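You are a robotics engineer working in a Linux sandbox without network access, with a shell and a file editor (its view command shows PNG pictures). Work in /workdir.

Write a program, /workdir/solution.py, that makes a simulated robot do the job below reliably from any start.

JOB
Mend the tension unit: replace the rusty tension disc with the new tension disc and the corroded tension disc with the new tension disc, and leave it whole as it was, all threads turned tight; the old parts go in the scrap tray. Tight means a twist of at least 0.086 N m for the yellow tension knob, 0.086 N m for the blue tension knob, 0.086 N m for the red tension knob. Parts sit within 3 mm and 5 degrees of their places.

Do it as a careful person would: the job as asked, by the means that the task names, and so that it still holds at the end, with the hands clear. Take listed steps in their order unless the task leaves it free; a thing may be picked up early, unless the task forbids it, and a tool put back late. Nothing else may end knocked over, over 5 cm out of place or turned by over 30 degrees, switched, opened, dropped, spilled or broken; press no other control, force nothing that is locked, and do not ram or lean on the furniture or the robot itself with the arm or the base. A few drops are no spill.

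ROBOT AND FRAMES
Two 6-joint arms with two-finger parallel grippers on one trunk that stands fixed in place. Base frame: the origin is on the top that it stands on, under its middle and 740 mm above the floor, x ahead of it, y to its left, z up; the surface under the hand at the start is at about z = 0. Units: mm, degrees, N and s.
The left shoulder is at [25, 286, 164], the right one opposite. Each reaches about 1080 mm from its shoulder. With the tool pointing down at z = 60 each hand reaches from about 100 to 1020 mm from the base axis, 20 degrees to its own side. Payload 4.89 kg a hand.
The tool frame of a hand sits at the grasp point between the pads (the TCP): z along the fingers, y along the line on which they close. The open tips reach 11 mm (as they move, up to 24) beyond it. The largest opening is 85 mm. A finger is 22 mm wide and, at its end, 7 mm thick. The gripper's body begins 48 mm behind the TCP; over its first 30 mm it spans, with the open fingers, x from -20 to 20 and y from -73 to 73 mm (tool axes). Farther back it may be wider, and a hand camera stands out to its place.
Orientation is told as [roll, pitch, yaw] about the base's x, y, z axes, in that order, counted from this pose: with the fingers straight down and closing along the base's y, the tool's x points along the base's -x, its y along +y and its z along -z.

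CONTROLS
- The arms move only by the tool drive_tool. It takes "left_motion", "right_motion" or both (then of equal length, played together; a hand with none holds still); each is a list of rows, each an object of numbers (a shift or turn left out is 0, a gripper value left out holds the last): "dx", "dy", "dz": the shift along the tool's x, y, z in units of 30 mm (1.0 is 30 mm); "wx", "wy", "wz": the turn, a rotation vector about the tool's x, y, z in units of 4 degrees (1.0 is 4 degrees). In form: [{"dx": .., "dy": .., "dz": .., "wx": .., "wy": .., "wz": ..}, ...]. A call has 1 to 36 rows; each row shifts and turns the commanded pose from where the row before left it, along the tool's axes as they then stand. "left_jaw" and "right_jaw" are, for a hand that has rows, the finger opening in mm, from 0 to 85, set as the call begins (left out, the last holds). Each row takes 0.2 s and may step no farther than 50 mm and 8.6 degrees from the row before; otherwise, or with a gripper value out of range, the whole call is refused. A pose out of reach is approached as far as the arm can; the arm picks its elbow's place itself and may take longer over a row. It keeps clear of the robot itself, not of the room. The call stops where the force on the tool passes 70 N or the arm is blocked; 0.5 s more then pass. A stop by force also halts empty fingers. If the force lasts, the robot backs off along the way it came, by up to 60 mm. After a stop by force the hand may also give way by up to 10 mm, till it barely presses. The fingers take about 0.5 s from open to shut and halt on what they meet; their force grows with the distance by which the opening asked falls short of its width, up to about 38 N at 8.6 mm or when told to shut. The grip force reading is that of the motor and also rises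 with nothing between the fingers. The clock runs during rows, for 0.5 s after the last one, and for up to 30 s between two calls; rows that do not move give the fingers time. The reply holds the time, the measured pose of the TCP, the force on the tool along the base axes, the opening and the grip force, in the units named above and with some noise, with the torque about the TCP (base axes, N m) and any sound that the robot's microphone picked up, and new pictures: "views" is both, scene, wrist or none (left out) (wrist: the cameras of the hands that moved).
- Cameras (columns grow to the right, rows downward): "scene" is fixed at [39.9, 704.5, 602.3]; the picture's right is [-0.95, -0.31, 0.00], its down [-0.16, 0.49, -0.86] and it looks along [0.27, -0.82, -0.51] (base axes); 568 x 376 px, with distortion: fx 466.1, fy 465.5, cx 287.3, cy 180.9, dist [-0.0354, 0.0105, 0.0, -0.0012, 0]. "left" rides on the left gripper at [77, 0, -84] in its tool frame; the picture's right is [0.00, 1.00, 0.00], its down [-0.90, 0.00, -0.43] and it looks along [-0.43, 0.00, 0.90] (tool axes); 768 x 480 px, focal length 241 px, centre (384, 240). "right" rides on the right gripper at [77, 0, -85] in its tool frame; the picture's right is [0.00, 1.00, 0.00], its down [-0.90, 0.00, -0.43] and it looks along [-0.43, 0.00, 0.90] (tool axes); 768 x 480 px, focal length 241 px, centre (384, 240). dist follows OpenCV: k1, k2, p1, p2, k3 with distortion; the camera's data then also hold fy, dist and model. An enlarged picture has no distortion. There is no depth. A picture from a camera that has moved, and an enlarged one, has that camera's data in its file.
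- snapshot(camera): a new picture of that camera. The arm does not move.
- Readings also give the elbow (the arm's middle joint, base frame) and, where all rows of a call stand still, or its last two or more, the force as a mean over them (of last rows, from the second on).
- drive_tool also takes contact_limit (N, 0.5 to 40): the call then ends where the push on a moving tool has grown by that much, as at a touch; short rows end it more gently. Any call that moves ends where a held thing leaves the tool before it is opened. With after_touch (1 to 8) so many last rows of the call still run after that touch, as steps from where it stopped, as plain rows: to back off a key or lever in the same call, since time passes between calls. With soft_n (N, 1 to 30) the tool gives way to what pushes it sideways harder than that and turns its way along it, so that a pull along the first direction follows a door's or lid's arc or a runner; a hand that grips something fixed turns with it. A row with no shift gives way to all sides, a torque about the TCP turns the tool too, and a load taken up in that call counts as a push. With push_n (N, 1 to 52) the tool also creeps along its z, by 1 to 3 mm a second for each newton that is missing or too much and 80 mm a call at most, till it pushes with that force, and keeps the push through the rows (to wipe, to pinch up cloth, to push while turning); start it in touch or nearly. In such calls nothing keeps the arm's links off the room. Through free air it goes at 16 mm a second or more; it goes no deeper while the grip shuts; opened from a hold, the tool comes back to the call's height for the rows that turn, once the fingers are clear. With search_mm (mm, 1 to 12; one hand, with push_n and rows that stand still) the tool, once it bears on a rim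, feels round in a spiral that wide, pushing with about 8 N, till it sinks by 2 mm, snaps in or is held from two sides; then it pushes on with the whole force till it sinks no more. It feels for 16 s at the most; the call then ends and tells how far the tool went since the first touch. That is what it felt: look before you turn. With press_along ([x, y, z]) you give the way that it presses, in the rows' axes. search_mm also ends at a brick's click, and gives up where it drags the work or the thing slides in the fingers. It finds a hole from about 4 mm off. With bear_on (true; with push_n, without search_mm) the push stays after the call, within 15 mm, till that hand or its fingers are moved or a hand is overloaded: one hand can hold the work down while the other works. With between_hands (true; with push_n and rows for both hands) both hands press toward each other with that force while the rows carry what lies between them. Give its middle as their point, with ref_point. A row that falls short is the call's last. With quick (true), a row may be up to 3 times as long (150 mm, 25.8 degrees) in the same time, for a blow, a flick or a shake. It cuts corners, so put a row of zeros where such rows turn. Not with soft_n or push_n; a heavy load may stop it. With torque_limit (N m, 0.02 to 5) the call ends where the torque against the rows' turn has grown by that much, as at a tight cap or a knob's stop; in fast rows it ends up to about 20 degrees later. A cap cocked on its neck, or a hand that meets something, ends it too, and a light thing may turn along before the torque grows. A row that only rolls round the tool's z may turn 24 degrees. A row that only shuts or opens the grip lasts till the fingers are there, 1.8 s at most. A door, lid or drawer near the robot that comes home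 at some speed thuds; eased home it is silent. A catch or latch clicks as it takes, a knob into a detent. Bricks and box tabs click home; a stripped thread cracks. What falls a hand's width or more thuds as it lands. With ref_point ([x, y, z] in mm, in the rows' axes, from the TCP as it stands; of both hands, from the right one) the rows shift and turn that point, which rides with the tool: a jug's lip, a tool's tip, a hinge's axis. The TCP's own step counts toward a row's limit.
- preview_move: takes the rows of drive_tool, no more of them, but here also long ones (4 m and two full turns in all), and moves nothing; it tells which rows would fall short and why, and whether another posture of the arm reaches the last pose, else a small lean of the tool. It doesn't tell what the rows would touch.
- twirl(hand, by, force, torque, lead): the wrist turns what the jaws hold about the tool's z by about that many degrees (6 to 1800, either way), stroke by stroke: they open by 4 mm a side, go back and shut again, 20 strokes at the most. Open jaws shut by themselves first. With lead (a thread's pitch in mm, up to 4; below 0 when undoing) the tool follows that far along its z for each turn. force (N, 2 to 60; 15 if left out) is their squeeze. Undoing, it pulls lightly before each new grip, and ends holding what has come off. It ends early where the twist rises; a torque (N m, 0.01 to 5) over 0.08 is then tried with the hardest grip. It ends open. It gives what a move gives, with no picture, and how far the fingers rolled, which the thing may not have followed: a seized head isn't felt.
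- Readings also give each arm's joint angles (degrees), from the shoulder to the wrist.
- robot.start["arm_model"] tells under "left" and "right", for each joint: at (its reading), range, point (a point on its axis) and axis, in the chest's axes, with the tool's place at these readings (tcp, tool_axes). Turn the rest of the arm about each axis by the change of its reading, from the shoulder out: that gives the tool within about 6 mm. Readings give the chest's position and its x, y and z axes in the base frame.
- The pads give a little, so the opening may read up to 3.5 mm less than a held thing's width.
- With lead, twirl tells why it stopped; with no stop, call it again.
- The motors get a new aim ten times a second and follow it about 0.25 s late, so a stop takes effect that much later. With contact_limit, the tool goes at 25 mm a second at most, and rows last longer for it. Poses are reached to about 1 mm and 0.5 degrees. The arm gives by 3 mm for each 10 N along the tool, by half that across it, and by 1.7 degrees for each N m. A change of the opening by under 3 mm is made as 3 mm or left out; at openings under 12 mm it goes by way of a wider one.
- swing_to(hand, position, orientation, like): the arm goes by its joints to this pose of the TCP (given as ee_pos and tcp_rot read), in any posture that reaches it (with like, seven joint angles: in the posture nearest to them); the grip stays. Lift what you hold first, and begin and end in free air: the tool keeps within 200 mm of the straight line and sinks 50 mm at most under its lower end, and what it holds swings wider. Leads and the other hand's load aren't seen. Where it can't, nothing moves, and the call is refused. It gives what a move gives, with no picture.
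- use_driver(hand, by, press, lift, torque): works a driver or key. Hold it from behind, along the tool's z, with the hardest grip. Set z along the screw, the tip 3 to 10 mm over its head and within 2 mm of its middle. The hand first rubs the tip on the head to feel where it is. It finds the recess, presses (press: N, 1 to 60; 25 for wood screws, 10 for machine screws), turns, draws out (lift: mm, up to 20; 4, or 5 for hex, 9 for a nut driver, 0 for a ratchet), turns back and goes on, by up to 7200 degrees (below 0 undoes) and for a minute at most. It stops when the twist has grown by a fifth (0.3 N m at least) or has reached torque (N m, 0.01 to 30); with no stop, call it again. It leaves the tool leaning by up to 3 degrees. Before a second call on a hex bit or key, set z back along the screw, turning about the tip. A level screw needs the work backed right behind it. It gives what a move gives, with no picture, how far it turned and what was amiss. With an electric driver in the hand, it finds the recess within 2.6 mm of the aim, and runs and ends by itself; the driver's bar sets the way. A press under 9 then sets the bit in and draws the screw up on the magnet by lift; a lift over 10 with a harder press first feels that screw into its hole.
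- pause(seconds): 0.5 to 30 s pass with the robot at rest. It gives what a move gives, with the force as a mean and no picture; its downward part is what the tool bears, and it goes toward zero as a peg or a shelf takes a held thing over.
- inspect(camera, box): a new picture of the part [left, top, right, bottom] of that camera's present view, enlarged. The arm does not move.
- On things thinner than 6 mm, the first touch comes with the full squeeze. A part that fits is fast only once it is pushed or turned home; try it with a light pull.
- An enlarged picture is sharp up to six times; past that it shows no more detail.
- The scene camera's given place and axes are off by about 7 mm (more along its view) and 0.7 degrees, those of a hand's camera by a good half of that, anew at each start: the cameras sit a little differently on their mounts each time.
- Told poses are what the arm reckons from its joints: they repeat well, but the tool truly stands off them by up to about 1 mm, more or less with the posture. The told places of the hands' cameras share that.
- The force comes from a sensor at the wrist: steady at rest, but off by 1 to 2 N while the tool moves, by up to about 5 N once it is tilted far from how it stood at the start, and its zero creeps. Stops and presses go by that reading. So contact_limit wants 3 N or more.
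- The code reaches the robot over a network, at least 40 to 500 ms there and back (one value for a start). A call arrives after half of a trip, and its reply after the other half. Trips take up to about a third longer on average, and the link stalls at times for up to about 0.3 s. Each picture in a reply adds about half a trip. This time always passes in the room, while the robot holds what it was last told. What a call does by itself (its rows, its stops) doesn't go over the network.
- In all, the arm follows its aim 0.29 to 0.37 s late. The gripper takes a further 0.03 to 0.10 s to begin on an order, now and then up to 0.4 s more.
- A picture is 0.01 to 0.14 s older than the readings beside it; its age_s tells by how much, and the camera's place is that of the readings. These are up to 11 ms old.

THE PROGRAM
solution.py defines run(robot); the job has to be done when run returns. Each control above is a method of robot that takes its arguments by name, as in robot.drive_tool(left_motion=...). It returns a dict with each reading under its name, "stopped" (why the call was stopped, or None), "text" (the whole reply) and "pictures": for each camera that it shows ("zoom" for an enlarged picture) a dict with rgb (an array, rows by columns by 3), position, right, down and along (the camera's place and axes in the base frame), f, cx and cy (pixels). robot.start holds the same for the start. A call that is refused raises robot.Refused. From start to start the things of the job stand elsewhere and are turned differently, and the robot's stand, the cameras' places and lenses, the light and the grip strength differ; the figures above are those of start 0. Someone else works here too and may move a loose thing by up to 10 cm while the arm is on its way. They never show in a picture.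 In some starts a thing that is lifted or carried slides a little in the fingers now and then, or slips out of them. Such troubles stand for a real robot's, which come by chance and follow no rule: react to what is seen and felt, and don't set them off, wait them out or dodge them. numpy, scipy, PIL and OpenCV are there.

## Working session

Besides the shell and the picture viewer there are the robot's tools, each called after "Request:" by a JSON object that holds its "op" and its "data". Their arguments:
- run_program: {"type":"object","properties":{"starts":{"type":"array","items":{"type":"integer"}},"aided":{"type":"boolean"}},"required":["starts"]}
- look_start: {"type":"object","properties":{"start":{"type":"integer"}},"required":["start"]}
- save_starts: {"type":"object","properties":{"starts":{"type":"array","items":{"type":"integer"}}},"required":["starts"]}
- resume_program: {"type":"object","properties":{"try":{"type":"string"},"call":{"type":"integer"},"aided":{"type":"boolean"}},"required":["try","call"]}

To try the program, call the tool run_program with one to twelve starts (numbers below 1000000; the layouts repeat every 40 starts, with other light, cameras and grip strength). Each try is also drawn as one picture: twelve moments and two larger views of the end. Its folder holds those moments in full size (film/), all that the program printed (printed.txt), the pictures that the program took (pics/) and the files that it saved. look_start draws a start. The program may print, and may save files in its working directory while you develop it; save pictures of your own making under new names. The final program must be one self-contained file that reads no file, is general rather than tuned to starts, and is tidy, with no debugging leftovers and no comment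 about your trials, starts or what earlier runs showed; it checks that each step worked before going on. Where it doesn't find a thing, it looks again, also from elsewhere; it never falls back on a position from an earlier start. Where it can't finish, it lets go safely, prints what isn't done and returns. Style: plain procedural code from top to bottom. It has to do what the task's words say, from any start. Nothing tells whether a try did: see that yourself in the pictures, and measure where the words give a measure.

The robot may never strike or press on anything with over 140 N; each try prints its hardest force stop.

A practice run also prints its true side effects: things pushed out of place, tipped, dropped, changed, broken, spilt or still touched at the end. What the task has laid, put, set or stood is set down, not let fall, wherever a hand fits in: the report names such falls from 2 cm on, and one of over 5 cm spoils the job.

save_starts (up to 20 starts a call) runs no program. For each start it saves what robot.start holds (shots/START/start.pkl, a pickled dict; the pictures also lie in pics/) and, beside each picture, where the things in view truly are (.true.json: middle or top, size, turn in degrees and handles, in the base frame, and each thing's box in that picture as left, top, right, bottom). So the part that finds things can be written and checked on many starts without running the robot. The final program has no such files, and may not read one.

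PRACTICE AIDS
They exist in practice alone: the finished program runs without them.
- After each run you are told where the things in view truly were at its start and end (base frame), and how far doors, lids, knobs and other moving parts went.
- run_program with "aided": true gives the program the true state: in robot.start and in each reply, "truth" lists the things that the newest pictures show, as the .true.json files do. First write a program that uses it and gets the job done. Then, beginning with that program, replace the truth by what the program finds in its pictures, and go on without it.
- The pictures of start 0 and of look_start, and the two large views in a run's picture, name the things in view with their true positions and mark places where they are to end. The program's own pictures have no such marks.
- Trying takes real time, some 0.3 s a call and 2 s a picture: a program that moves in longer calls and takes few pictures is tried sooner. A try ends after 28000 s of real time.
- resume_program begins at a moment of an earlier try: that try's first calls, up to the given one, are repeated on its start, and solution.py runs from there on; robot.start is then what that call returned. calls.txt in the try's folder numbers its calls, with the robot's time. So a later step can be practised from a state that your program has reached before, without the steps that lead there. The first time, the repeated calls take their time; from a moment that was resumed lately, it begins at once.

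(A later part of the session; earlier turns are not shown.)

Request:
{"op": "run_program", "data": {"starts": [3000,3121,3242,3365,3487,3609,3730,3852,3974,4098,4226,4359], "aided": false}}

```text
start 3000: the program ran to its end; ended at 1231 s after 688 calls; force stops 0; side effects: none; picture: runs/036_start3000/film.png
truly, at the start (base frame, mm): tension disc middle [320.0, -160.0, 23.0], turned -90.0 degrees; tension disc middle [220.0, 75.0, 59.0], turned -90.0 degrees; tension spring middle [220.0, 75.0, 70.0], turned -90.0 degrees; tension disc middle [220.0, 10.0, 55.0], turned -90.0 degrees; tension disc middle [220.0, 10.0, 59.0], turned -90.0 degrees; tension spring middle [220.0, 10.0, 70.0], turned -90.0 degrees; tension disc middle [320.0, -230.0, 23.0], turned -90.0 degrees; tension disc middle [220.0, -55.0, 59.0], turned -90.0 degrees; tension spring middle [220.0, -55.0, 70.0], turned -90.0 degrees; yellow tension knob middle [220.0, 75.0, 87.0], turned -90.0 degrees; blue tension knob middle [220.0, 10.0, 87.0], turned -90.0 degrees; red tension knob middle [220.0, -55.0, 87.0], turned -90.0 degrees; rusty tension disc middle [220.0, 75.0, 55.0], turned -90.0 degrees; tray top [240.0, 225.0, 13.0], turned 0.0 degrees; tension unit leaflet middle [536.0, 122.0, 133.0], turned -94.0 degrees
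truly, at the end (base frame, mm): tension disc middle [220.0, 76.0, 55.0], turned -90.0 degrees; tension disc middle [220.0, 77.0, 59.0], turned -90.0 degrees; tension spring middle [220.0, 76.0, 70.0], turned -90.0 degrees; tension disc middle [220.0, 11.0, 55.0], turned -90.0 degrees; tension disc middle [220.0, 11.0, 59.0], turned -90.0 degrees; tension spring middle [220.0, 11.0, 70.0], turned -90.0 degrees; tension disc middle [219.0, -54.0, 55.0], turned -90.0 degrees; tension disc middle [220.0, -54.0, 59.0], turned -90.0 degrees; tension spring middle [221.0, -54.0, 70.0], turned -90.0 degrees; yellow tension knob middle [220.0, 76.0, 87.0], turned 119.0 degrees; blue tension knob middle [220.0, 11.0, 87.0], turned -92.0 degrees; red tension knob middle [220.0, -54.0, 87.0], turned 134.0 degrees; rusty tension disc middle [277.0, 226.0, 15.0], turned -90.0 degrees; corroded tension disc middle [238.0, 227.0, 15.0], turned -90.0 degrees; tray top [240.0, 226.0, 13.0], turned 0.0 degrees; tension bracket middle [220.0, 11.0, 50.0], turned -90.0 degrees
The rusty disc lies in the scrap tray.
The yellow knob holds a twist of 0.17 N m.
The corroded disc lies in the scrap tray.
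The red knob holds a twist of 0.17 N m.
The blue knob holds a twist of 0.17 N m.
The tension unit is mended.

start 3121: the program ran to its end; ended at 1055 s after 666 calls; force stops 0; side effects: none; picture: runs/036_start3121/film.png
truly, at the start (base frame, mm): tension disc middle [420.0, -210.0, 23.0], turned -90.0 degrees; tension disc middle [320.0, 25.0, 59.0], turned -90.0 degrees; tension spring middle [320.0, 25.0, 70.0], turned -90.0 degrees; tension disc middle [320.0, -40.0, 55.0], turned -90.0 degrees; tension disc middle [320.0, -40.0, 59.0], turned -90.0 degrees; tension spring middle [320.0, -40.0, 70.0], turned -90.0 degrees; tension disc middle [420.0, -280.0, 23.0], turned -90.0 degrees; tension disc middle [320.0, -105.0, 59.0], turned -90.0 degrees; tension spring middle [320.0, -105.0, 70.0], turned -90.0 degrees; yellow tension knob middle [320.0, 25.0, 87.0], turned -90.0 degrees; blue tension knob middle [320.0, -40.0, 87.0], turned -90.0 degrees; red tension knob middle [320.0, -105.0, 87.0], turned -90.0 degrees; rusty tension disc middle [320.0, 25.0, 55.0], turned -90.0 degrees; corroded tension disc middle [320.0, -105.0, 55.0], turned -90.0 degrees; tray top [340.0, 175.0, 13.0], turned 0.0 degrees; tension unit leaflet middle [631.0, 27.0, 133.0], turned -91.0 degrees
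truly, at the end (base frame, mm): tension disc middle [320.0, 26.0, 55.0], turned -90.0 degrees; tension disc middle [320.0, 26.0, 59.0], turned -91.0 degrees; tension spring middle [320.0, 26.0, 70.0], turned -90.0 degrees; tension disc middle [320.0, -39.0, 55.0], turned -90.0 degrees; tension disc middle [320.0, -39.0, 59.0], turned -90.0 degrees; tension spring middle [320.0, -39.0, 70.0], turned -90.0 degrees; tension disc middle [320.0, -105.0, 55.0], turned -90.0 degrees; tension disc middle [320.0, -104.0, 59.0], turned -90.0 degrees; tension spring middle [320.0, -104.0, 70.0], turned -90.0 degrees; yellow tension knob middle [320.0, 26.0, 87.0], turned 138.0 degrees; blue tension knob middle [320.0, -39.0, 87.0], turned -91.0 degrees; red tension knob middle [320.0, -104.0, 87.0], turned 139.0 degrees; rusty tension disc middle [376.0, 176.0, 15.0], turned -90.0 degrees; corroded tension disc middle [341.0, 178.0, 15.0], turned -89.0 degrees; tray top [340.0, 175.0, 13.0], turned 0.0 degrees; tension bracket middle [320.0, -39.0, 50.0], turned -90.0 degrees
The rusty disc lies in the scrap tray.
The yellow knob holds a twist of 0.17 N m.
The corroded disc lies in the scrap tray.
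The red knob holds a twist of 0.17 N m.
The blue knob holds a twist of 0.17 N m.
The tension unit is mended.

start 3242: the program ran to its end; ended at 1267 s after 709 calls; force stops 0; side effects: none; picture: runs/036_start3242/film.png
truly, at the start (base frame, mm): tension disc middle [420.0, -110.0, 23.0], turned -90.0 degrees; tension disc middle [320.0, 125.0, 59.0], turned -90.0 degrees; tension spring middle [320.0, 125.0, 70.0], turned -90.0 degrees; tension disc middle [320.0, 60.0, 55.0], turned -90.0 degrees; tension disc middle [320.0, 60.0, 59.0], turned -90.0 degrees; tension spring middle [320.0, 60.0, 70.0], turned -90.0 degrees; tension disc middle [420.0, -180.0, 23.0], turned -90.0 degrees; tension disc middle [320.0, -5.0, 59.0], turned -90.0 degrees; tension spring middle [320.0, -5.0, 70.0], turned -90.0 degrees; yellow tension knob middle [320.0, 125.0, 87.0], turned -90.0 degrees; blue tension knob middle [320.0, 60.0, 87.0], turned -90.0 degrees; red tension knob middle [320.0, -5.0, 87.0], turned -90.0 degrees; rusty tension disc middle [320.0, 125.0, 55.0], turned -90.0 degrees; corroded tension disc middle [320.0, -5.0, 55.0], turned -90.0 degrees; tray top [340.0, 275.0, 13.0], turned 0.0 degrees; tension unit leaflet middle [627.0, -17.0, 133.0], turned -87.0 degrees
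truly, at the end (base frame, mm): tension disc middle [319.0, 125.0, 55.0], turned -90.0 degrees; tension disc middle [319.0, 124.0, 59.0], turned -84.0 degrees; tension spring middle [320.0, 125.0, 70.0], turned -90.0 degrees; tension disc middle [319.0, 60.0, 55.0], turned -90.0 degrees; tension disc middle [319.0, 60.0, 59.0], turned -90.0 degrees; tension spring middle [319.0, 60.0, 70.0], turned -90.0 degrees; tension disc middle [319.0, -5.0, 55.0], turned -90.0 degrees; tension disc middle [320.0, -5.0, 59.0], turned -90.0 degrees; tension spring middle [320.0, -4.0, 70.0], turned -90.0 degrees; yellow tension knob middle [319.0, 125.0, 87.0], turned 111.0 degrees; blue tension knob middle [319.0, 60.0, 87.0], turned -92.0 degrees; red tension knob middle [320.0, -5.0, 87.0], turned 133.0 degrees; rusty tension disc middle [375.0, 275.0, 15.0], turned -90.0 degrees; corroded tension disc middle [338.0, 275.0, 15.0], turned -90.0 degrees; tray top [340.0, 275.0, 13.0], turned 0.0 degrees; tension bracket middle [319.0, 60.0, 50.0], turned -90.0 degrees
The rusty disc lies in the scrap tray.
The yellow knob holds a twist of 0.17 N m.
The corroded disc lies in the scrap tray.
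The red knob holds a twist of 0.17 N m.
The blue knob holds a twist of 0.17 N m.
The tension unit is mended.

start 3365: the program ran to its end; ended at 1195 s after 721 calls; force stops 0; side effects: none; picture: runs/036_start3365/film.png
truly, at the start (base frame, mm): tension disc middle [370.0, -210.0, 23.0], turned -90.0 degrees; tension disc middle [270.0, 25.0, 59.0], turned -90.0 degrees; tension spring middle [270.0, 25.0, 70.0], turned -90.0 degrees; tension disc middle [270.0, -40.0, 55.0], turned -90.0 degrees; tension disc middle [270.0, -40.0, 59.0], turned -90.0 degrees; tension spring middle [270.0, -40.0, 70.0], turned -90.0 degrees; tension disc middle [370.0, -280.0, 23.0], turned -90.0 degrees; tension disc middle [270.0, -105.0, 59.0], turned -90.0 degrees; tension spring middle [270.0, -105.0, 70.0], turned -90.0 degrees; yellow tension knob middle [270.0, 25.0, 87.0], turned -90.0 degrees; blue tension knob middle [270.0, -40.0, 87.0], turned -90.0 degrees; red tension knob middle [270.0, -105.0, 87.0], turned -90.0 degrees; rusty tension disc middle [270.0, 25.0, 55.0], turned -90.0 degrees; corroded tension disc middle [270.0, -105.0, 55.0], turned -90.0 degrees; tray top [290.0, 175.0, 13.0], turned 0.0 degrees; tension unit leaflet middle [584.0, -61.0, 133.0], turned -86.0 degrees
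truly, at the end (base frame, mm): tension disc middle [270.0, 25.0, 55.0], turned -90.0 degrees; tension disc middle [270.0, 25.0, 59.0], turned -90.0 degrees; tension spring middle [270.0, 25.0, 70.0], turned -90.0 degrees; tension disc middle [270.0, -41.0, 55.0], turned -90.0 degrees; tension disc middle [270.0, -41.0, 59.0], turned -90.0 degrees; tension spring middle [270.0, -41.0, 70.0], turned -90.0 degrees; tension disc middle [270.0, -105.0, 55.0], turned -90.0 degrees; tension disc middle [271.0, -105.0, 59.0], turned -90.0 degrees; tension spring middle [270.0, -105.0, 70.0], turned -90.0 degrees; yellow tension knob middle [270.0, 24.0, 87.0], turned 129.0 degrees; blue tension knob middle [270.0, -41.0, 87.0], turned -102.0 degrees; red tension knob middle [270.0, -106.0, 87.0], turned 141.0 degrees; rusty tension disc middle [328.0, 175.0, 15.0], turned -90.0 degrees; corroded tension disc middle [289.0, 175.0, 15.0], turned -90.0 degrees; tray top [290.0, 175.0, 13.0], turned 0.0 degrees; tension bracket middle [270.0, -41.0, 50.0], turned -90.0 degrees
The rusty disc lies in the scrap tray.
Looking again: the yellow post's spring is not seen where it was.
The yellow knob holds a twist of 0.17 N m.
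The corroded disc lies in the scrap tray.
The red knob holds a twist of 0.17 N m.
The blue knob holds a twist of 0.17 N m.
The tension unit is mended.

start 3487: the program ran to its end; ended at 1336 s after 748 calls; force stops 0; side effects: none; picture: runs/036_start3487/film.png
truly, at the start (base frame, mm): tension disc middle [370.0, -160.0, 23.0], turned -90.0 degrees; tension disc middle [270.0, 75.0, 59.0], turned -90.0 degrees; tension spring middle [270.0, 75.0, 70.0], turned -90.0 degrees; tension disc middle [270.0, 10.0, 55.0], turned -90.0 degrees; tension disc middle [270.0, 10.0, 59.0], turned -90.0 degrees; tension spring middle [270.0, 10.0, 70.0], turned -90.0 degrees; tension disc middle [370.0, -230.0, 23.0], turned -90.0 degrees; tension disc middle [270.0, -55.0, 59.0], turned -90.0 degrees; tension spring middle [270.0, -55.0, 70.0], turned -90.0 degrees; yellow tension knob middle [270.0, 75.0, 87.0], turned -90.0 degrees; blue tension knob middle [270.0, 10.0, 87.0], turned -90.0 degrees; red tension knob middle [270.0, -55.0, 87.0], turned -90.0 degrees; rusty tension disc middle [270.0, 75.0, 55.0], turned -90.0 degrees; tray top [290.0, 225.0, 13.0], turned 0.0 degrees; tension unit leaflet middle [585.0, 36.0, 133.0], turned -91.0 degrees; scrap tray middle [290.0, 225.0, 20.0], turned 0.0 degrees
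truly, at the end (base frame, mm): tension disc middle [269.0, 75.0, 55.0], turned -90.0 degrees; tension disc middle [269.0, 75.0, 59.0], turned -90.0 degrees; tension spring middle [269.0, 75.0, 70.0], turned -90.0 degrees; tension disc middle [269.0, 10.0, 55.0], turned -90.0 degrees; tension disc middle [269.0, 10.0, 59.0], turned -90.0 degrees; tension spring middle [269.0, 10.0, 70.0], turned -90.0 degrees; tension disc middle [269.0, -55.0, 55.0], turned -90.0 degrees; tension disc middle [270.0, -55.0, 59.0], turned -90.0 degrees; tension spring middle [269.0, -55.0, 70.0], turned -90.0 degrees; yellow tension knob middle [269.0, 75.0, 87.0], turned 127.0 degrees; blue tension knob middle [269.0, 10.0, 87.0], turned -93.0 degrees; red tension knob middle [269.0, -55.0, 87.0], turned 128.0 degrees; rusty tension disc middle [326.0, 225.0, 15.0], turned -90.0 degrees; corroded tension disc middle [287.0, 225.0, 15.0], turned -90.0 degrees; tray top [290.0, 225.0, 13.0], turned 0.0 degrees; tension bracket middle [269.0, 10.0, 50.0], turned -90.0 degrees
The rusty disc lies in the scrap tray.
The yellow knob holds a twist of 0.17 N m.
The corroded disc lies in the scrap tray.
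The red knob holds a twist of 0.17 N m.
The blue knob holds a twist of 0.17 N m.
The tension unit is mended.

start 3609: the program ran to its end; ended at 1327 s after 700 calls; force stops 0; side effects: none; picture: runs/036_start3609/film.png
truly, at the start (base frame, mm): tension disc middle [420.0, -60.0, 23.0], turned -90.0 degrees; tension disc middle [320.0, 175.0, 59.0], turned -90.0 degrees; tension spring middle [320.0, 175.0, 70.0], turned -90.0 degrees; tension disc middle [320.0, 110.0, 55.0], turned -90.0 degrees; tension disc middle [320.0, 110.0, 59.0], turned -90.0 degrees; tension spring middle [320.0, 110.0, 70.0], turned -90.0 degrees; tension disc middle [420.0, -130.0, 23.0], turned -90.0 degrees; tension disc middle [320.0, 45.0, 59.0], turned -90.0 degrees; tension spring middle [320.0, 45.0, 70.0], turned -90.0 degrees; yellow tension knob middle [320.0, 175.0, 87.0], turned -90.0 degrees; blue tension knob middle [320.0, 110.0, 87.0], turned -90.0 degrees; red tension knob middle [320.0, 45.0, 87.0], turned -90.0 degrees; rusty tension disc middle [320.0, 175.0, 55.0], turned -90.0 degrees; corroded tension disc middle [320.0, 45.0, 55.0], turned -90.0 degrees; tray top [340.0, 325.0, 13.0], turned 0.0 degrees; tension unit leaflet middle [619.0, 96.0, 133.0], turned -90.0 degrees
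truly, at the end (base frame, mm): tension disc middle [320.0, 175.0, 55.0], turned -90.0 degrees; tension disc middle [320.0, 175.0, 59.0], turned -90.0 degrees; tension spring middle [320.0, 175.0, 70.0], turned -90.0 degrees; tension disc middle [320.0, 110.0, 55.0], turned -90.0 degrees; tension disc middle [320.0, 110.0, 59.0], turned -90.0 degrees; tension spring middle [320.0, 110.0, 70.0], turned -90.0 degrees; tension disc middle [320.0, 45.0, 55.0], turned -90.0 degrees; tension disc middle [320.0, 45.0, 59.0], turned -90.0 degrees; tension spring middle [321.0, 45.0, 70.0], turned -88.0 degrees; yellow tension knob middle [320.0, 175.0, 87.0], turned 128.0 degrees; blue tension knob middle [320.0, 110.0, 87.0], turned -93.0 degrees; red tension knob middle [320.0, 45.0, 87.0], turned 134.0 degrees; rusty tension disc middle [376.0, 325.0, 15.0], turned -90.0 degrees; corroded tension disc middle [337.0, 325.0, 15.0], turned -90.0 degrees; tray top [340.0, 325.0, 13.0], turned 0.0 degrees; tension bracket middle [320.0, 110.0, 50.0], turned -90.0 degrees
The rusty disc lies in the scrap tray.
The yellow knob holds a twist of 0.17 N m.
The corroded disc lies in the scrap tray.
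Looking again: the red post's spring is not seen where it was.
The red knob holds a twist of 0.17 N m.
The blue knob holds a twist of 0.17 N m.
The tension unit is mended.

start 3730: the program ran to its end; ended at 1123 s after 710 calls; force stops 0; side effects: none; picture: runs/036_start3730/film.png
truly, at the start (base frame, mm): tension disc middle [320.0, -110.0, 23.0], turned -90.0 degrees; tension disc middle [220.0, 125.0, 59.0], turned -90.0 degrees; tension spring middle [220.0, 125.0, 70.0], turned -90.0 degrees; tension disc middle [220.0, 60.0, 59.0], turned -90.0 degrees; tension spring middle [220.0, 60.0, 70.0], turned -90.0 degrees; tension disc middle [320.0, -180.0, 23.0], turned -90.0 degrees; tension disc middle [220.0, -5.0, 59.0], turned -90.0 degrees; tension spring middle [220.0, -5.0, 70.0], turned -90.0 degrees; yellow tension knob middle [220.0, 125.0, 87.0], turned -90.0 degrees; blue tension knob middle [220.0, 60.0, 87.0], turned -90.0 degrees; red tension knob middle [220.0, -5.0, 87.0], turned -90.0 degrees; rusty tension disc middle [220.0, 125.0, 55.0], turned -90.0 degrees; tray top [240.0, 275.0, 13.0], turned 0.0 degrees; tension unit leaflet middle [537.0, 34.0, 133.0], turned -93.0 degrees; scrap tray middle [240.0, 275.0, 20.0], turned 0.0 degrees; repair board middle [260.0, 60.0, 15.0], turned -90.0 degrees
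truly, at the end (base frame, mm): tension disc middle [219.0, 125.0, 55.0], turned -90.0 degrees; tension disc middle [220.0, 124.0, 59.0], turned -90.0 degrees; tension spring middle [220.0, 125.0, 70.0], turned -89.0 degrees; tension disc middle [220.0, 59.0, 59.0], turned -90.0 degrees; tension spring middle [220.0, 59.0, 70.0], turned -90.0 degrees; tension disc middle [220.0, -5.0, 55.0], turned -90.0 degrees; tension disc middle [220.0, -6.0, 59.0], turned -89.0 degrees; tension spring middle [220.0, -5.0, 70.0], turned -90.0 degrees; yellow tension knob middle [220.0, 124.0, 87.0], turned 116.0 degrees; blue tension knob middle [220.0, 59.0, 87.0], turned -93.0 degrees; red tension knob middle [220.0, -6.0, 87.0], turned 133.0 degrees; rusty tension disc middle [275.0, 274.0, 15.0], turned -90.0 degrees; corroded tension disc middle [239.0, 275.0, 15.0], turned -90.0 degrees; tray top [240.0, 275.0, 13.0], turned 0.0 degrees; tension bracket middle [220.0, 59.0, 50.0], turned -90.0 degrees; repair board middle [260.0, 60.0, 15.0], turned -90.0 degrees
The rusty disc lies in the scrap tray.
Looking again: the yellow post's spring is not seen where it was.
The yellow knob holds a twist of 0.17 N m.
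The corroded disc lies in the scrap tray.
The red knob holds a twist of 0.17 N m.
The blue knob holds a twist of 0.17 N m.
The tension unit is mended.

start 3852: the program ran to its end; ended at 1130 s after 707 calls; force stops 0; side effects: none; picture: runs/036_start3852/film.png
truly, at the start (base frame, mm): tension disc middle [320.0, -160.0, 23.0], turned -90.0 degrees; tension disc middle [220.0, 75.0, 59.0], turned -90.0 degrees; tension spring middle [220.0, 75.0, 70.0], turned -90.0 degrees; tension disc middle [220.0, 10.0, 55.0], turned -90.0 degrees; tension disc middle [220.0, 10.0, 59.0], turned -90.0 degrees; tension spring middle [220.0, 10.0, 70.0], turned -90.0 degrees; tension disc middle [320.0, -230.0, 23.0], turned -90.0 degrees; tension disc middle [220.0, -55.0, 59.0], turned -90.0 degrees; tension spring middle [220.0, -55.0, 70.0], turned -90.0 degrees; yellow tension knob middle [220.0, 75.0, 87.0], turned -90.0 degrees; blue tension knob middle [220.0, 10.0, 87.0], turned -90.0 degrees; red tension knob middle [220.0, -55.0, 87.0], turned -90.0 degrees; rusty tension disc middle [220.0, 75.0, 55.0], turned -90.0 degrees; corroded tension disc middle [220.0, -55.0, 55.0], turned -90.0 degrees; tray top [240.0, 225.0, 13.0], turned 0.0 degrees; tension unit leaflet middle [519.0, 38.0, 133.0], turned -89.0 degrees
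truly, at the end (base frame, mm): tension disc middle [220.0, 75.0, 55.0], turned -90.0 degrees; tension disc middle [220.0, 75.0, 59.0], turned -90.0 degrees; tension spring middle [221.0, 75.0, 70.0], turned -90.0 degrees; tension disc middle [220.0, 10.0, 55.0], turned -90.0 degrees; tension disc middle [220.0, 10.0, 59.0], turned -90.0 degrees; tension spring middle [220.0, 10.0, 70.0], turned -90.0 degrees; tension disc middle [221.0, -55.0, 55.0], turned -90.0 degrees; tension disc middle [220.0, -55.0, 59.0], turned -90.0 degrees; tension spring middle [221.0, -55.0, 70.0], turned -90.0 degrees; yellow tension knob middle [220.0, 75.0, 87.0], turned 119.0 degrees; blue tension knob middle [220.0, 10.0, 87.0], turned -93.0 degrees; red tension knob middle [220.0, -55.0, 87.0], turned 132.0 degrees; rusty tension disc middle [278.0, 224.0, 15.0], turned -90.0 degrees; corroded tension disc middle [239.0, 225.0, 15.0], turned -90.0 degrees; tray top [240.0, 225.0, 13.0], turned 0.0 degrees; tension bracket middle [220.0, 10.0, 50.0], turned -90.0 degrees
The rusty disc lies in the scrap tray.
The yellow knob holds a twist of 0.17 N m.
The corroded disc lies in the scrap tray.
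The red knob holds a twist of 0.17 N m.
The blue knob holds a twist of 0.17 N m.
The tension unit is mended.

start 3974: the program ran to its end; ended at 1054 s after 689 calls; force stops 0; side effects: none; picture: runs/036_start3974/film.png
truly, at the start (base frame, mm): tension disc middle [420.0, -110.0, 23.0], turned -90.0 degrees; tension disc middle [320.0, 125.0, 59.0], turned -90.0 degrees; tension spring middle [320.0, 125.0, 70.0], turned -90.0 degrees; tension disc middle [320.0, 60.0, 55.0], turned -90.0 degrees; tension disc middle [320.0, 60.0, 59.0], turned -90.0 degrees; tension spring middle [320.0, 60.0, 70.0], turned -90.0 degrees; tension disc middle [420.0, -180.0, 23.0], turned -90.0 degrees; tension disc middle [320.0, -5.0, 59.0], turned -90.0 degrees; tension spring middle [320.0, -5.0, 70.0], turned -90.0 degrees; yellow tension knob middle [320.0, 125.0, 87.0], turned -90.0 degrees; blue tension knob middle [320.0, 60.0, 87.0], turned -90.0 degrees; red tension knob middle [320.0, -5.0, 87.0], turned -90.0 degrees; rusty tension disc middle [320.0, 125.0, 55.0], turned -90.0 degrees; corroded tension disc middle [320.0, -5.0, 55.0], turned -90.0 degrees; tray top [340.0, 275.0, 13.0], turned 0.0 degrees; tension unit leaflet middle [618.0, -2.0, 133.0], turned -89.0 degrees
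truly, at the end (base frame, mm): tension disc middle [320.0, 125.0, 55.0], turned -90.0 degrees; tension disc middle [320.0, 125.0, 59.0], turned -93.0 degrees; tension spring middle [321.0, 124.0, 70.0], turned -90.0 degrees; tension disc middle [320.0, 59.0, 55.0], turned -90.0 degrees; tension disc middle [320.0, 59.0, 59.0], turned -90.0 degrees; tension spring middle [320.0, 59.0, 70.0], turned -90.0 degrees; tension disc middle [320.0, -5.0, 55.0], turned -91.0 degrees; tension disc middle [320.0, -5.0, 59.0], turned -91.0 degrees; tension spring middle [320.0, -6.0, 70.0], turned -90.0 degrees; yellow tension knob middle [320.0, 124.0, 87.0], turned 137.0 degrees; blue tension knob middle [320.0, 59.0, 87.0], turned -94.0 degrees; red tension knob middle [320.0, -6.0, 87.0], turned 143.0 degrees; rusty tension disc middle [377.0, 275.0, 15.0], turned -90.0 degrees; corroded tension disc middle [339.0, 274.0, 15.0], turned -90.0 degrees; tray top [340.0, 275.0, 13.0], turned 0.0 degrees; tension bracket middle [320.0, 59.0, 50.0], turned -90.0 degrees
The rusty disc lies in the scrap tray.
The yellow knob holds a twist of 0.17 N m.
The corroded disc lies in the scrap tray.
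The red knob holds a twist of 0.17 N m.
The blue knob holds a twist of 0.17 N m.
The tension unit is mended.

start 4098: the program ran to its end; ended at 1253 s after 722 calls; force stops 0; side effects: none; picture: runs/036_start4098/film.png
truly, at the start (base frame, mm): tension disc middle [320.0, -160.0, 23.0], turned -90.0 degrees; tension disc middle [220.0, 75.0, 59.0], turned -90.0 degrees; tension disc middle [220.0, 10.0, 59.0], turned -90.0 degrees; tension disc middle [320.0, -230.0, 23.0], turned -90.0 degrees; tension disc middle [220.0, -55.0, 59.0], turned -90.0 degrees; yellow tension knob middle [220.0, 75.0, 87.0], turned -90.0 degrees; blue tension knob middle [220.0, 10.0, 87.0], turned -90.0 degrees; red tension knob middle [220.0, -55.0, 87.0], turned -90.0 degrees; tray top [240.0, 225.0, 13.0], turned 0.0 degrees; tension unit leaflet middle [535.0, -62.0, 133.0], turned -91.0 degrees; repair board middle [260.0, 10.0, 15.0], turned -90.0 degrees
truly, at the end (base frame, mm): tension disc middle [220.0, 76.0, 55.0], turned -90.0 degrees; tension disc middle [220.0, 76.0, 59.0], turned -90.0 degrees; tension spring middle [221.0, 75.0, 70.0], turned -90.0 degrees; tension disc middle [220.0, 11.0, 59.0], turned -90.0 degrees; tension disc middle [220.0, -54.0, 55.0], turned -90.0 degrees; tension disc middle [220.0, -54.0, 59.0], turned -91.0 degrees; tension spring middle [220.0, -54.0, 70.0], turned -90.0 degrees; yellow tension knob middle [220.0, 76.0, 87.0], turned 124.0 degrees; blue tension knob middle [220.0, 11.0, 87.0], turned -92.0 degrees; red tension knob middle [219.0, -54.0, 87.0], turned 138.0 degrees; rusty tension disc middle [277.0, 224.0, 15.0], turned -90.0 degrees; corroded tension disc middle [238.0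, 224.0, 15.0], turned -90.0 degrees; tray top [240.0, 225.0, 13.0], turned 0.0 degrees; tension bracket middle [220.0, 11.0, 50.0], turned -90.0 degrees; repair board middle [260.0, 10.0, 15.0], turned -90.0 degrees; scrap tray middle [240.0, 225.0, 20.0], turned 0.0 degrees
The rusty disc lies in the scrap tray.
The yellow knob holds a twist of 0.17 N m.
The corroded disc lies in the scrap tray.
The red knob holds a twist of 0.17 N m.
The blue knob holds a twist of 0.17 N m.
The tension unit is mended.

start 4226: the program ran to its end; ended at 1178 s after 668 calls; force stops 0; side effects: none; picture: runs/036_start4226/film.png
truly, at the start (base frame, mm): tension disc middle [320.0, -210.0, 23.0], turned -90.0 degrees; tension disc middle [220.0, 25.0, 59.0], turned -90.0 degrees; tension spring middle [220.0, 25.0, 70.0], turned -90.0 degrees; tension disc middle [220.0, -40.0, 59.0], turned -90.0 degrees; tension spring middle [220.0, -40.0, 70.0], turned -90.0 degrees; tension disc middle [320.0, -280.0, 23.0], turned -90.0 degrees; tension disc middle [220.0, -105.0, 59.0], turned -90.0 degrees; tension spring middle [220.0, -105.0, 70.0], turned -90.0 degrees; yellow tension knob middle [220.0, 25.0, 87.0], turned -90.0 degrees; blue tension knob middle [220.0, -40.0, 87.0], turned -90.0 degrees; red tension knob middle [220.0, -105.0, 87.0], turned -90.0 degrees; tray top [240.0, 175.0, 13.0], turned 0.0 degrees; tension unit leaflet middle [529.0, -14.0, 133.0], turned -94.0 degrees
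truly, at the end (base frame, mm): tension disc middle [221.0, 25.0, 55.0], turned -91.0 degrees; tension disc middle [220.0, 26.0, 59.0], turned -90.0 degrees; tension spring middle [221.0, 25.0, 70.0], turned -90.0 degrees; tension disc middle [221.0, -40.0, 55.0], turned -90.0 degrees; tension disc middle [221.0, -40.0, 59.0], turned -90.0 degrees; tension spring middle [221.0, -40.0, 70.0], turned -90.0 degrees; tension disc middle [220.0, -105.0, 55.0], turned -90.0 degrees; tension disc middle [221.0, -104.0, 59.0], turned -90.0 degrees; tension spring middle [221.0, -105.0, 70.0], turned -90.0 degrees; yellow tension knob middle [221.0, 25.0, 87.0], turned 128.0 degrees; blue tension knob middle [221.0, -40.0, 87.0], turned -92.0 degrees; red tension knob middle [221.0, -105.0, 87.0], turned 140.0 degrees; rusty tension disc middle [278.0, 175.0, 15.0], turned -90.0 degrees; corroded tension disc middle [239.0, 176.0, 15.0], turned -90.0 degrees; tray top [241.0, 175.0, 13.0], turned 0.0 degrees; tension bracket middle [221.0, -40.0, 50.0], turned -90.0 degrees
Looking again: the yellow post's spring has slipped out of the fingers.
The rusty disc lies in the scrap tray.
The yellow knob holds a twist of 0.17 N m.
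The corroded disc lies in the scrap tray.
The red knob holds a twist of 0.17 N m.
The blue knob holds a twist of 0.17 N m.
The tension unit is mended.

start 4359: the program ran to its end; ended at 1096 s after 687 calls; force stops 0; side effects: none; picture: runs/036_start4359/film.png
truly, at the start (base frame, mm): tension disc middle [370.0, -210.0, 23.0], turned -90.0 degrees; tension disc middle [270.0, 25.0, 59.0], turned -90.0 degrees; tension spring middle [270.0, 25.0, 70.0], turned -90.0 degrees; tension disc middle [270.0, -40.0, 59.0], turned -90.0 degrees; tension spring middle [270.0, -40.0, 70.0], turned -90.0 degrees; tension disc middle [370.0, -280.0, 23.0], turned -90.0 degrees; tension disc middle [270.0, -105.0, 59.0], turned -90.0 degrees; tension spring middle [270.0, -105.0, 70.0], turned -90.0 degrees; yellow tension knob middle [270.0, 25.0, 87.0], turned -90.0 degrees; blue tension knob middle [270.0, -40.0, 87.0], turned -90.0 degrees; red tension knob middle [270.0, -105.0, 87.0], turned -90.0 degrees; rusty tension disc middle [270.0, 25.0, 55.0], turned -90.0 degrees; tray top [290.0, 175.0, 13.0], turned 0.0 degrees; tension unit leaflet middle [587.0, -70.0, 133.0], turned -91.0 degrees; repair board middle [310.0, -40.0, 15.0], turned -90.0 degrees; scrap tray middle [290.0, 175.0, 20.0], turned 0.0 degrees
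truly, at the end (base frame, mm): tension disc middle [269.0, 25.0, 55.0], turned -90.0 degrees; tension disc middle [269.0, 24.0, 59.0], turned -86.0 degrees; tension spring middle [270.0, 25.0, 70.0], turned -90.0 degrees; tension disc middle [269.0, -40.0, 59.0], turned -90.0 degrees; tension spring middle [269.0, -40.0, 70.0], turned -90.0 degrees; tension disc middle [270.0, -105.0, 55.0], turned -90.0 degrees; tension disc middle [270.0, -105.0, 59.0], turned -90.0 degrees; tension spring middle [270.0, -105.0, 70.0], turned -90.0 degrees; yellow tension knob middle [269.0, 25.0, 87.0], turned 132.0 degrees; blue tension knob middle [269.0, -40.0, 87.0], turned -91.0 degrees; red tension knob middle [269.0, -105.0, 87.0], turned 138.0 degrees; rusty tension disc middle [327.0, 175.0, 15.0], turned 178.0 degrees; corroded tension disc middle [284.0, 175.0, 15.0], turned -90.0 degrees; tray top [290.0, 175.0, 13.0], turned 0.0 degrees; tension bracket middle [269.0, -40.0, 50.0], turned -90.0 degrees; repair board middle [310.0, -40.0, 15.0], turned -90.0 degrees
Looking again: the rusty disc has slipped out of the fingers.
The rusty disc lies in the scrap tray.
The yellow knob holds a twist of 0.17 N m.
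The corroded disc lies in the scrap tray.
The red knob holds a twist of 0.17 N m.
The blue knob holds a twist of 0.17 N m.
The tension unit is mended.
```

```bash
cd /workdir && md5sum solution.py runs/036_start*/solution.py | awk '{print $1}' | sort | uniq -c && grep -cE "open\(|pickle|truth|imwrite|/workdir" solution.py; python3 - <<'E'
import cv2,numpy as np,glob
ims=[]
for d in sorted(glob.glob('runs/036_start*')):
    f=sorted(glob.glob(d+'/film/*'))[-1]
    im=cv2.resize(cv2.imread(f),(568,376))
    cv2.putText(im,d.split('start')[1],(6,50),0,0.8,(0,0,255),2)
    ims.append(im)
cv2.imwrite('v/end036.png',np.vstack([np.hstack(ims[i:i+3]) for i in range(0,12,3)]))
rows=[]
for s,lo,hi in ((3365,255,380),(3609,600,730),(3730,255,380)):
    fs=[f for f in sorted(glob.glob('runs/036_start%d/pics/*_zoom.png'%s)) if lo<int(f.split('/')[-1][:3])<hi][:16]
    ims=[]
    for f in fs:
        im=cv2.resize(cv2.imread(f),(208,130),interpolation=cv2.INTER_AREA)
        cv2.putText(im,'%d:%s'%(s,f.split('/')[-1][:3]),(4,16),0,0.5,(0,0,255),2); ims.append(im)
    while len(ims)<16: ims.append(ims[0]*0)
    rows+= [np.hstack(ims[:8]),np.hstack(ims[8:])]
cv2.imwrite('v/spr036.png',np.vstack(rows))
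E
```

```text
     13 89370dbfa45a1b0dad8da446340bab72
0
```

View /workdir/v/end036.png

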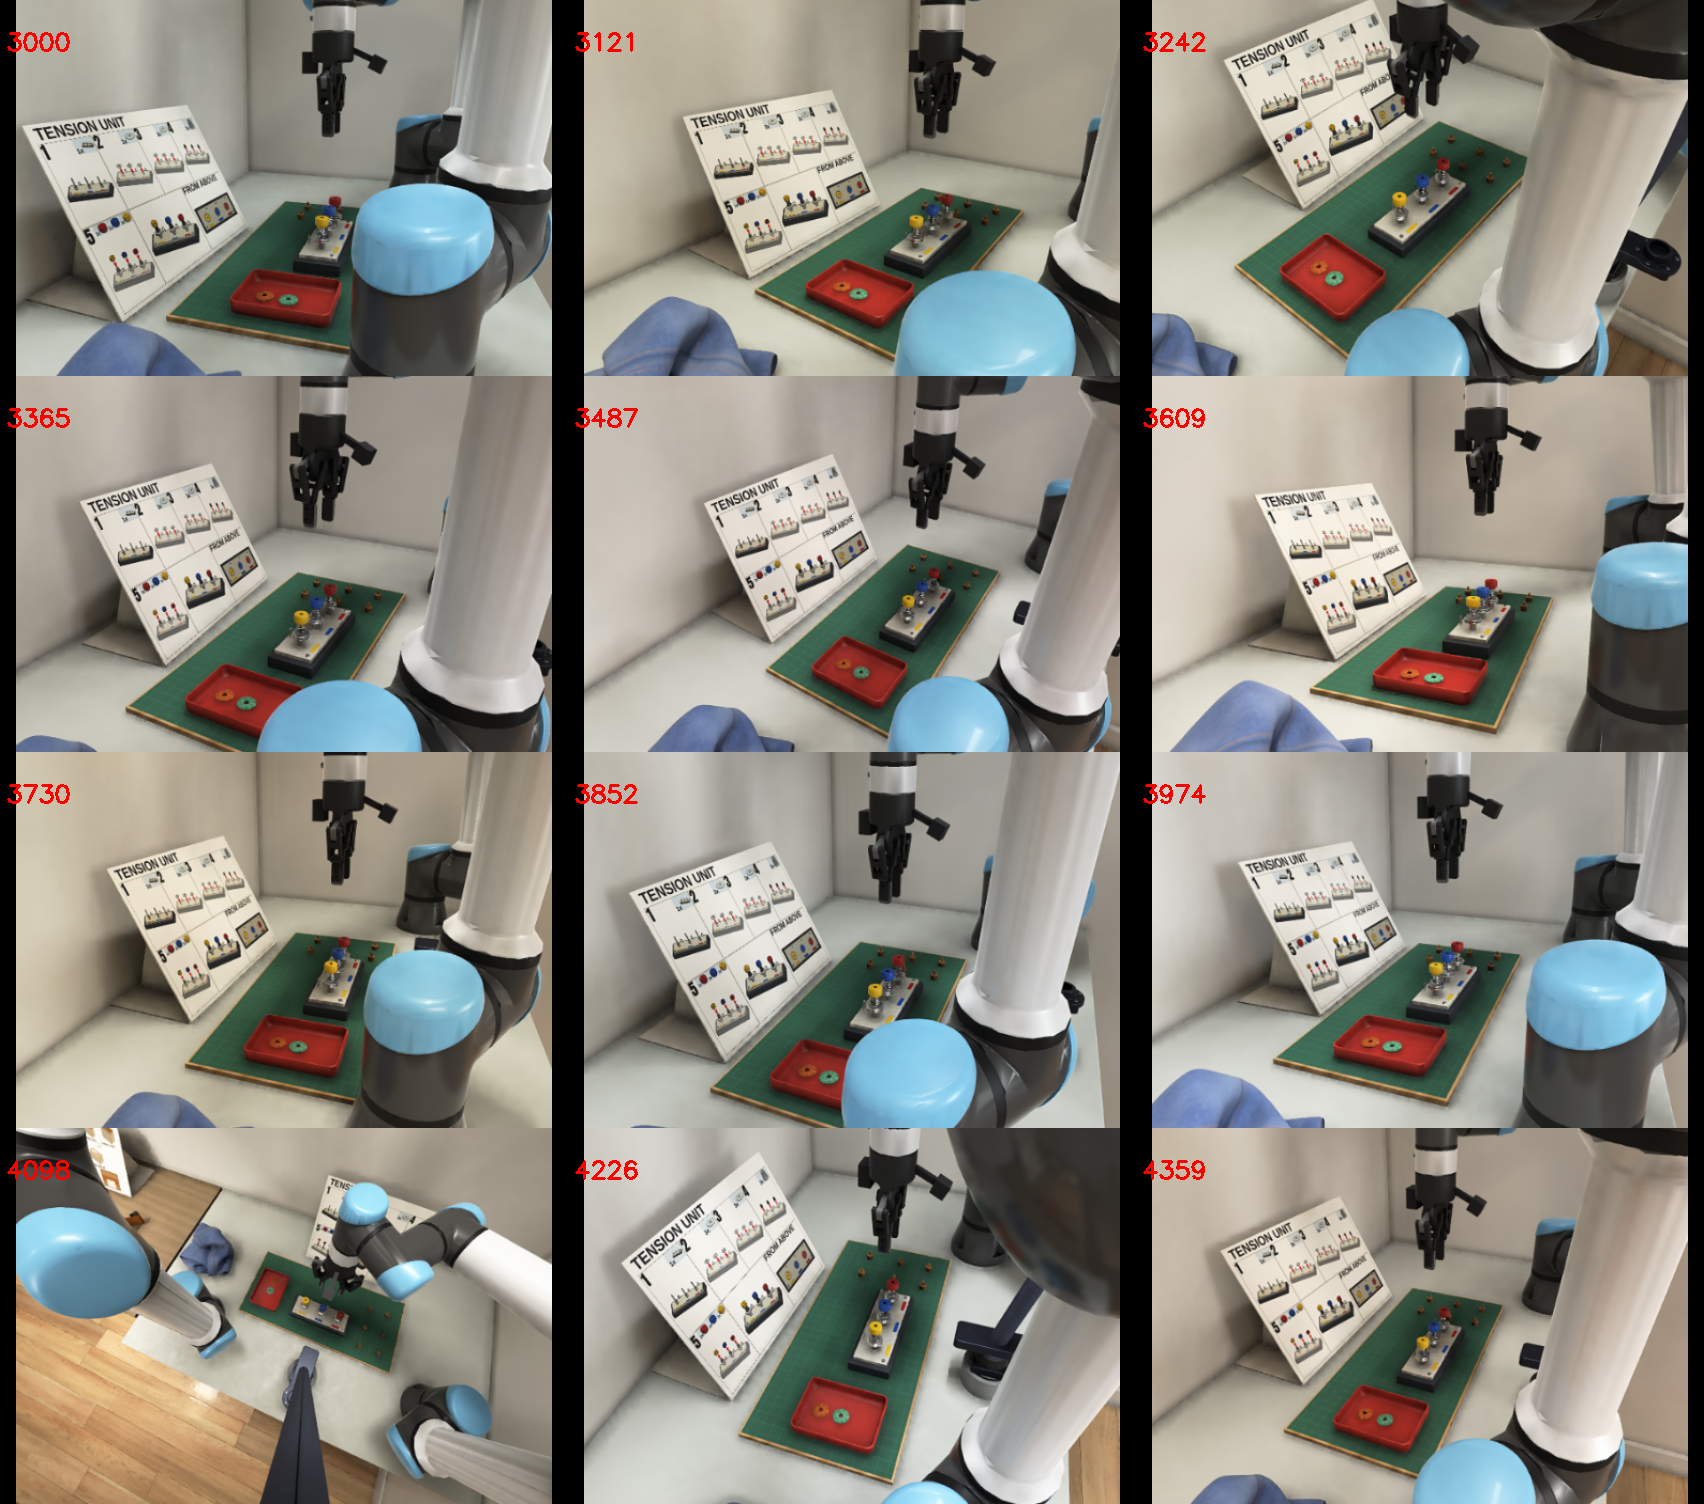

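View /workdir/v/spr036.png

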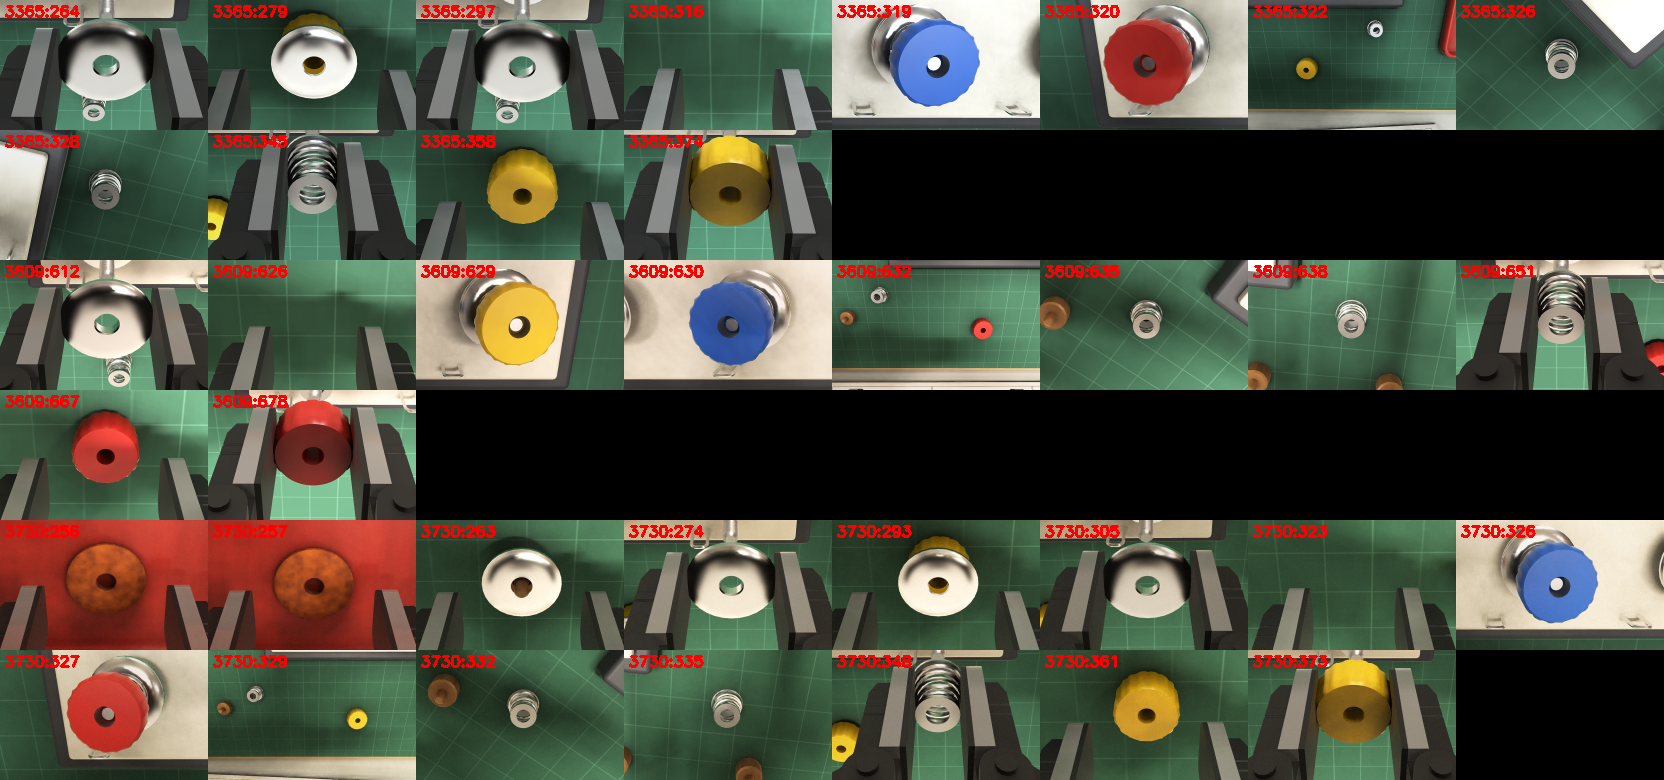

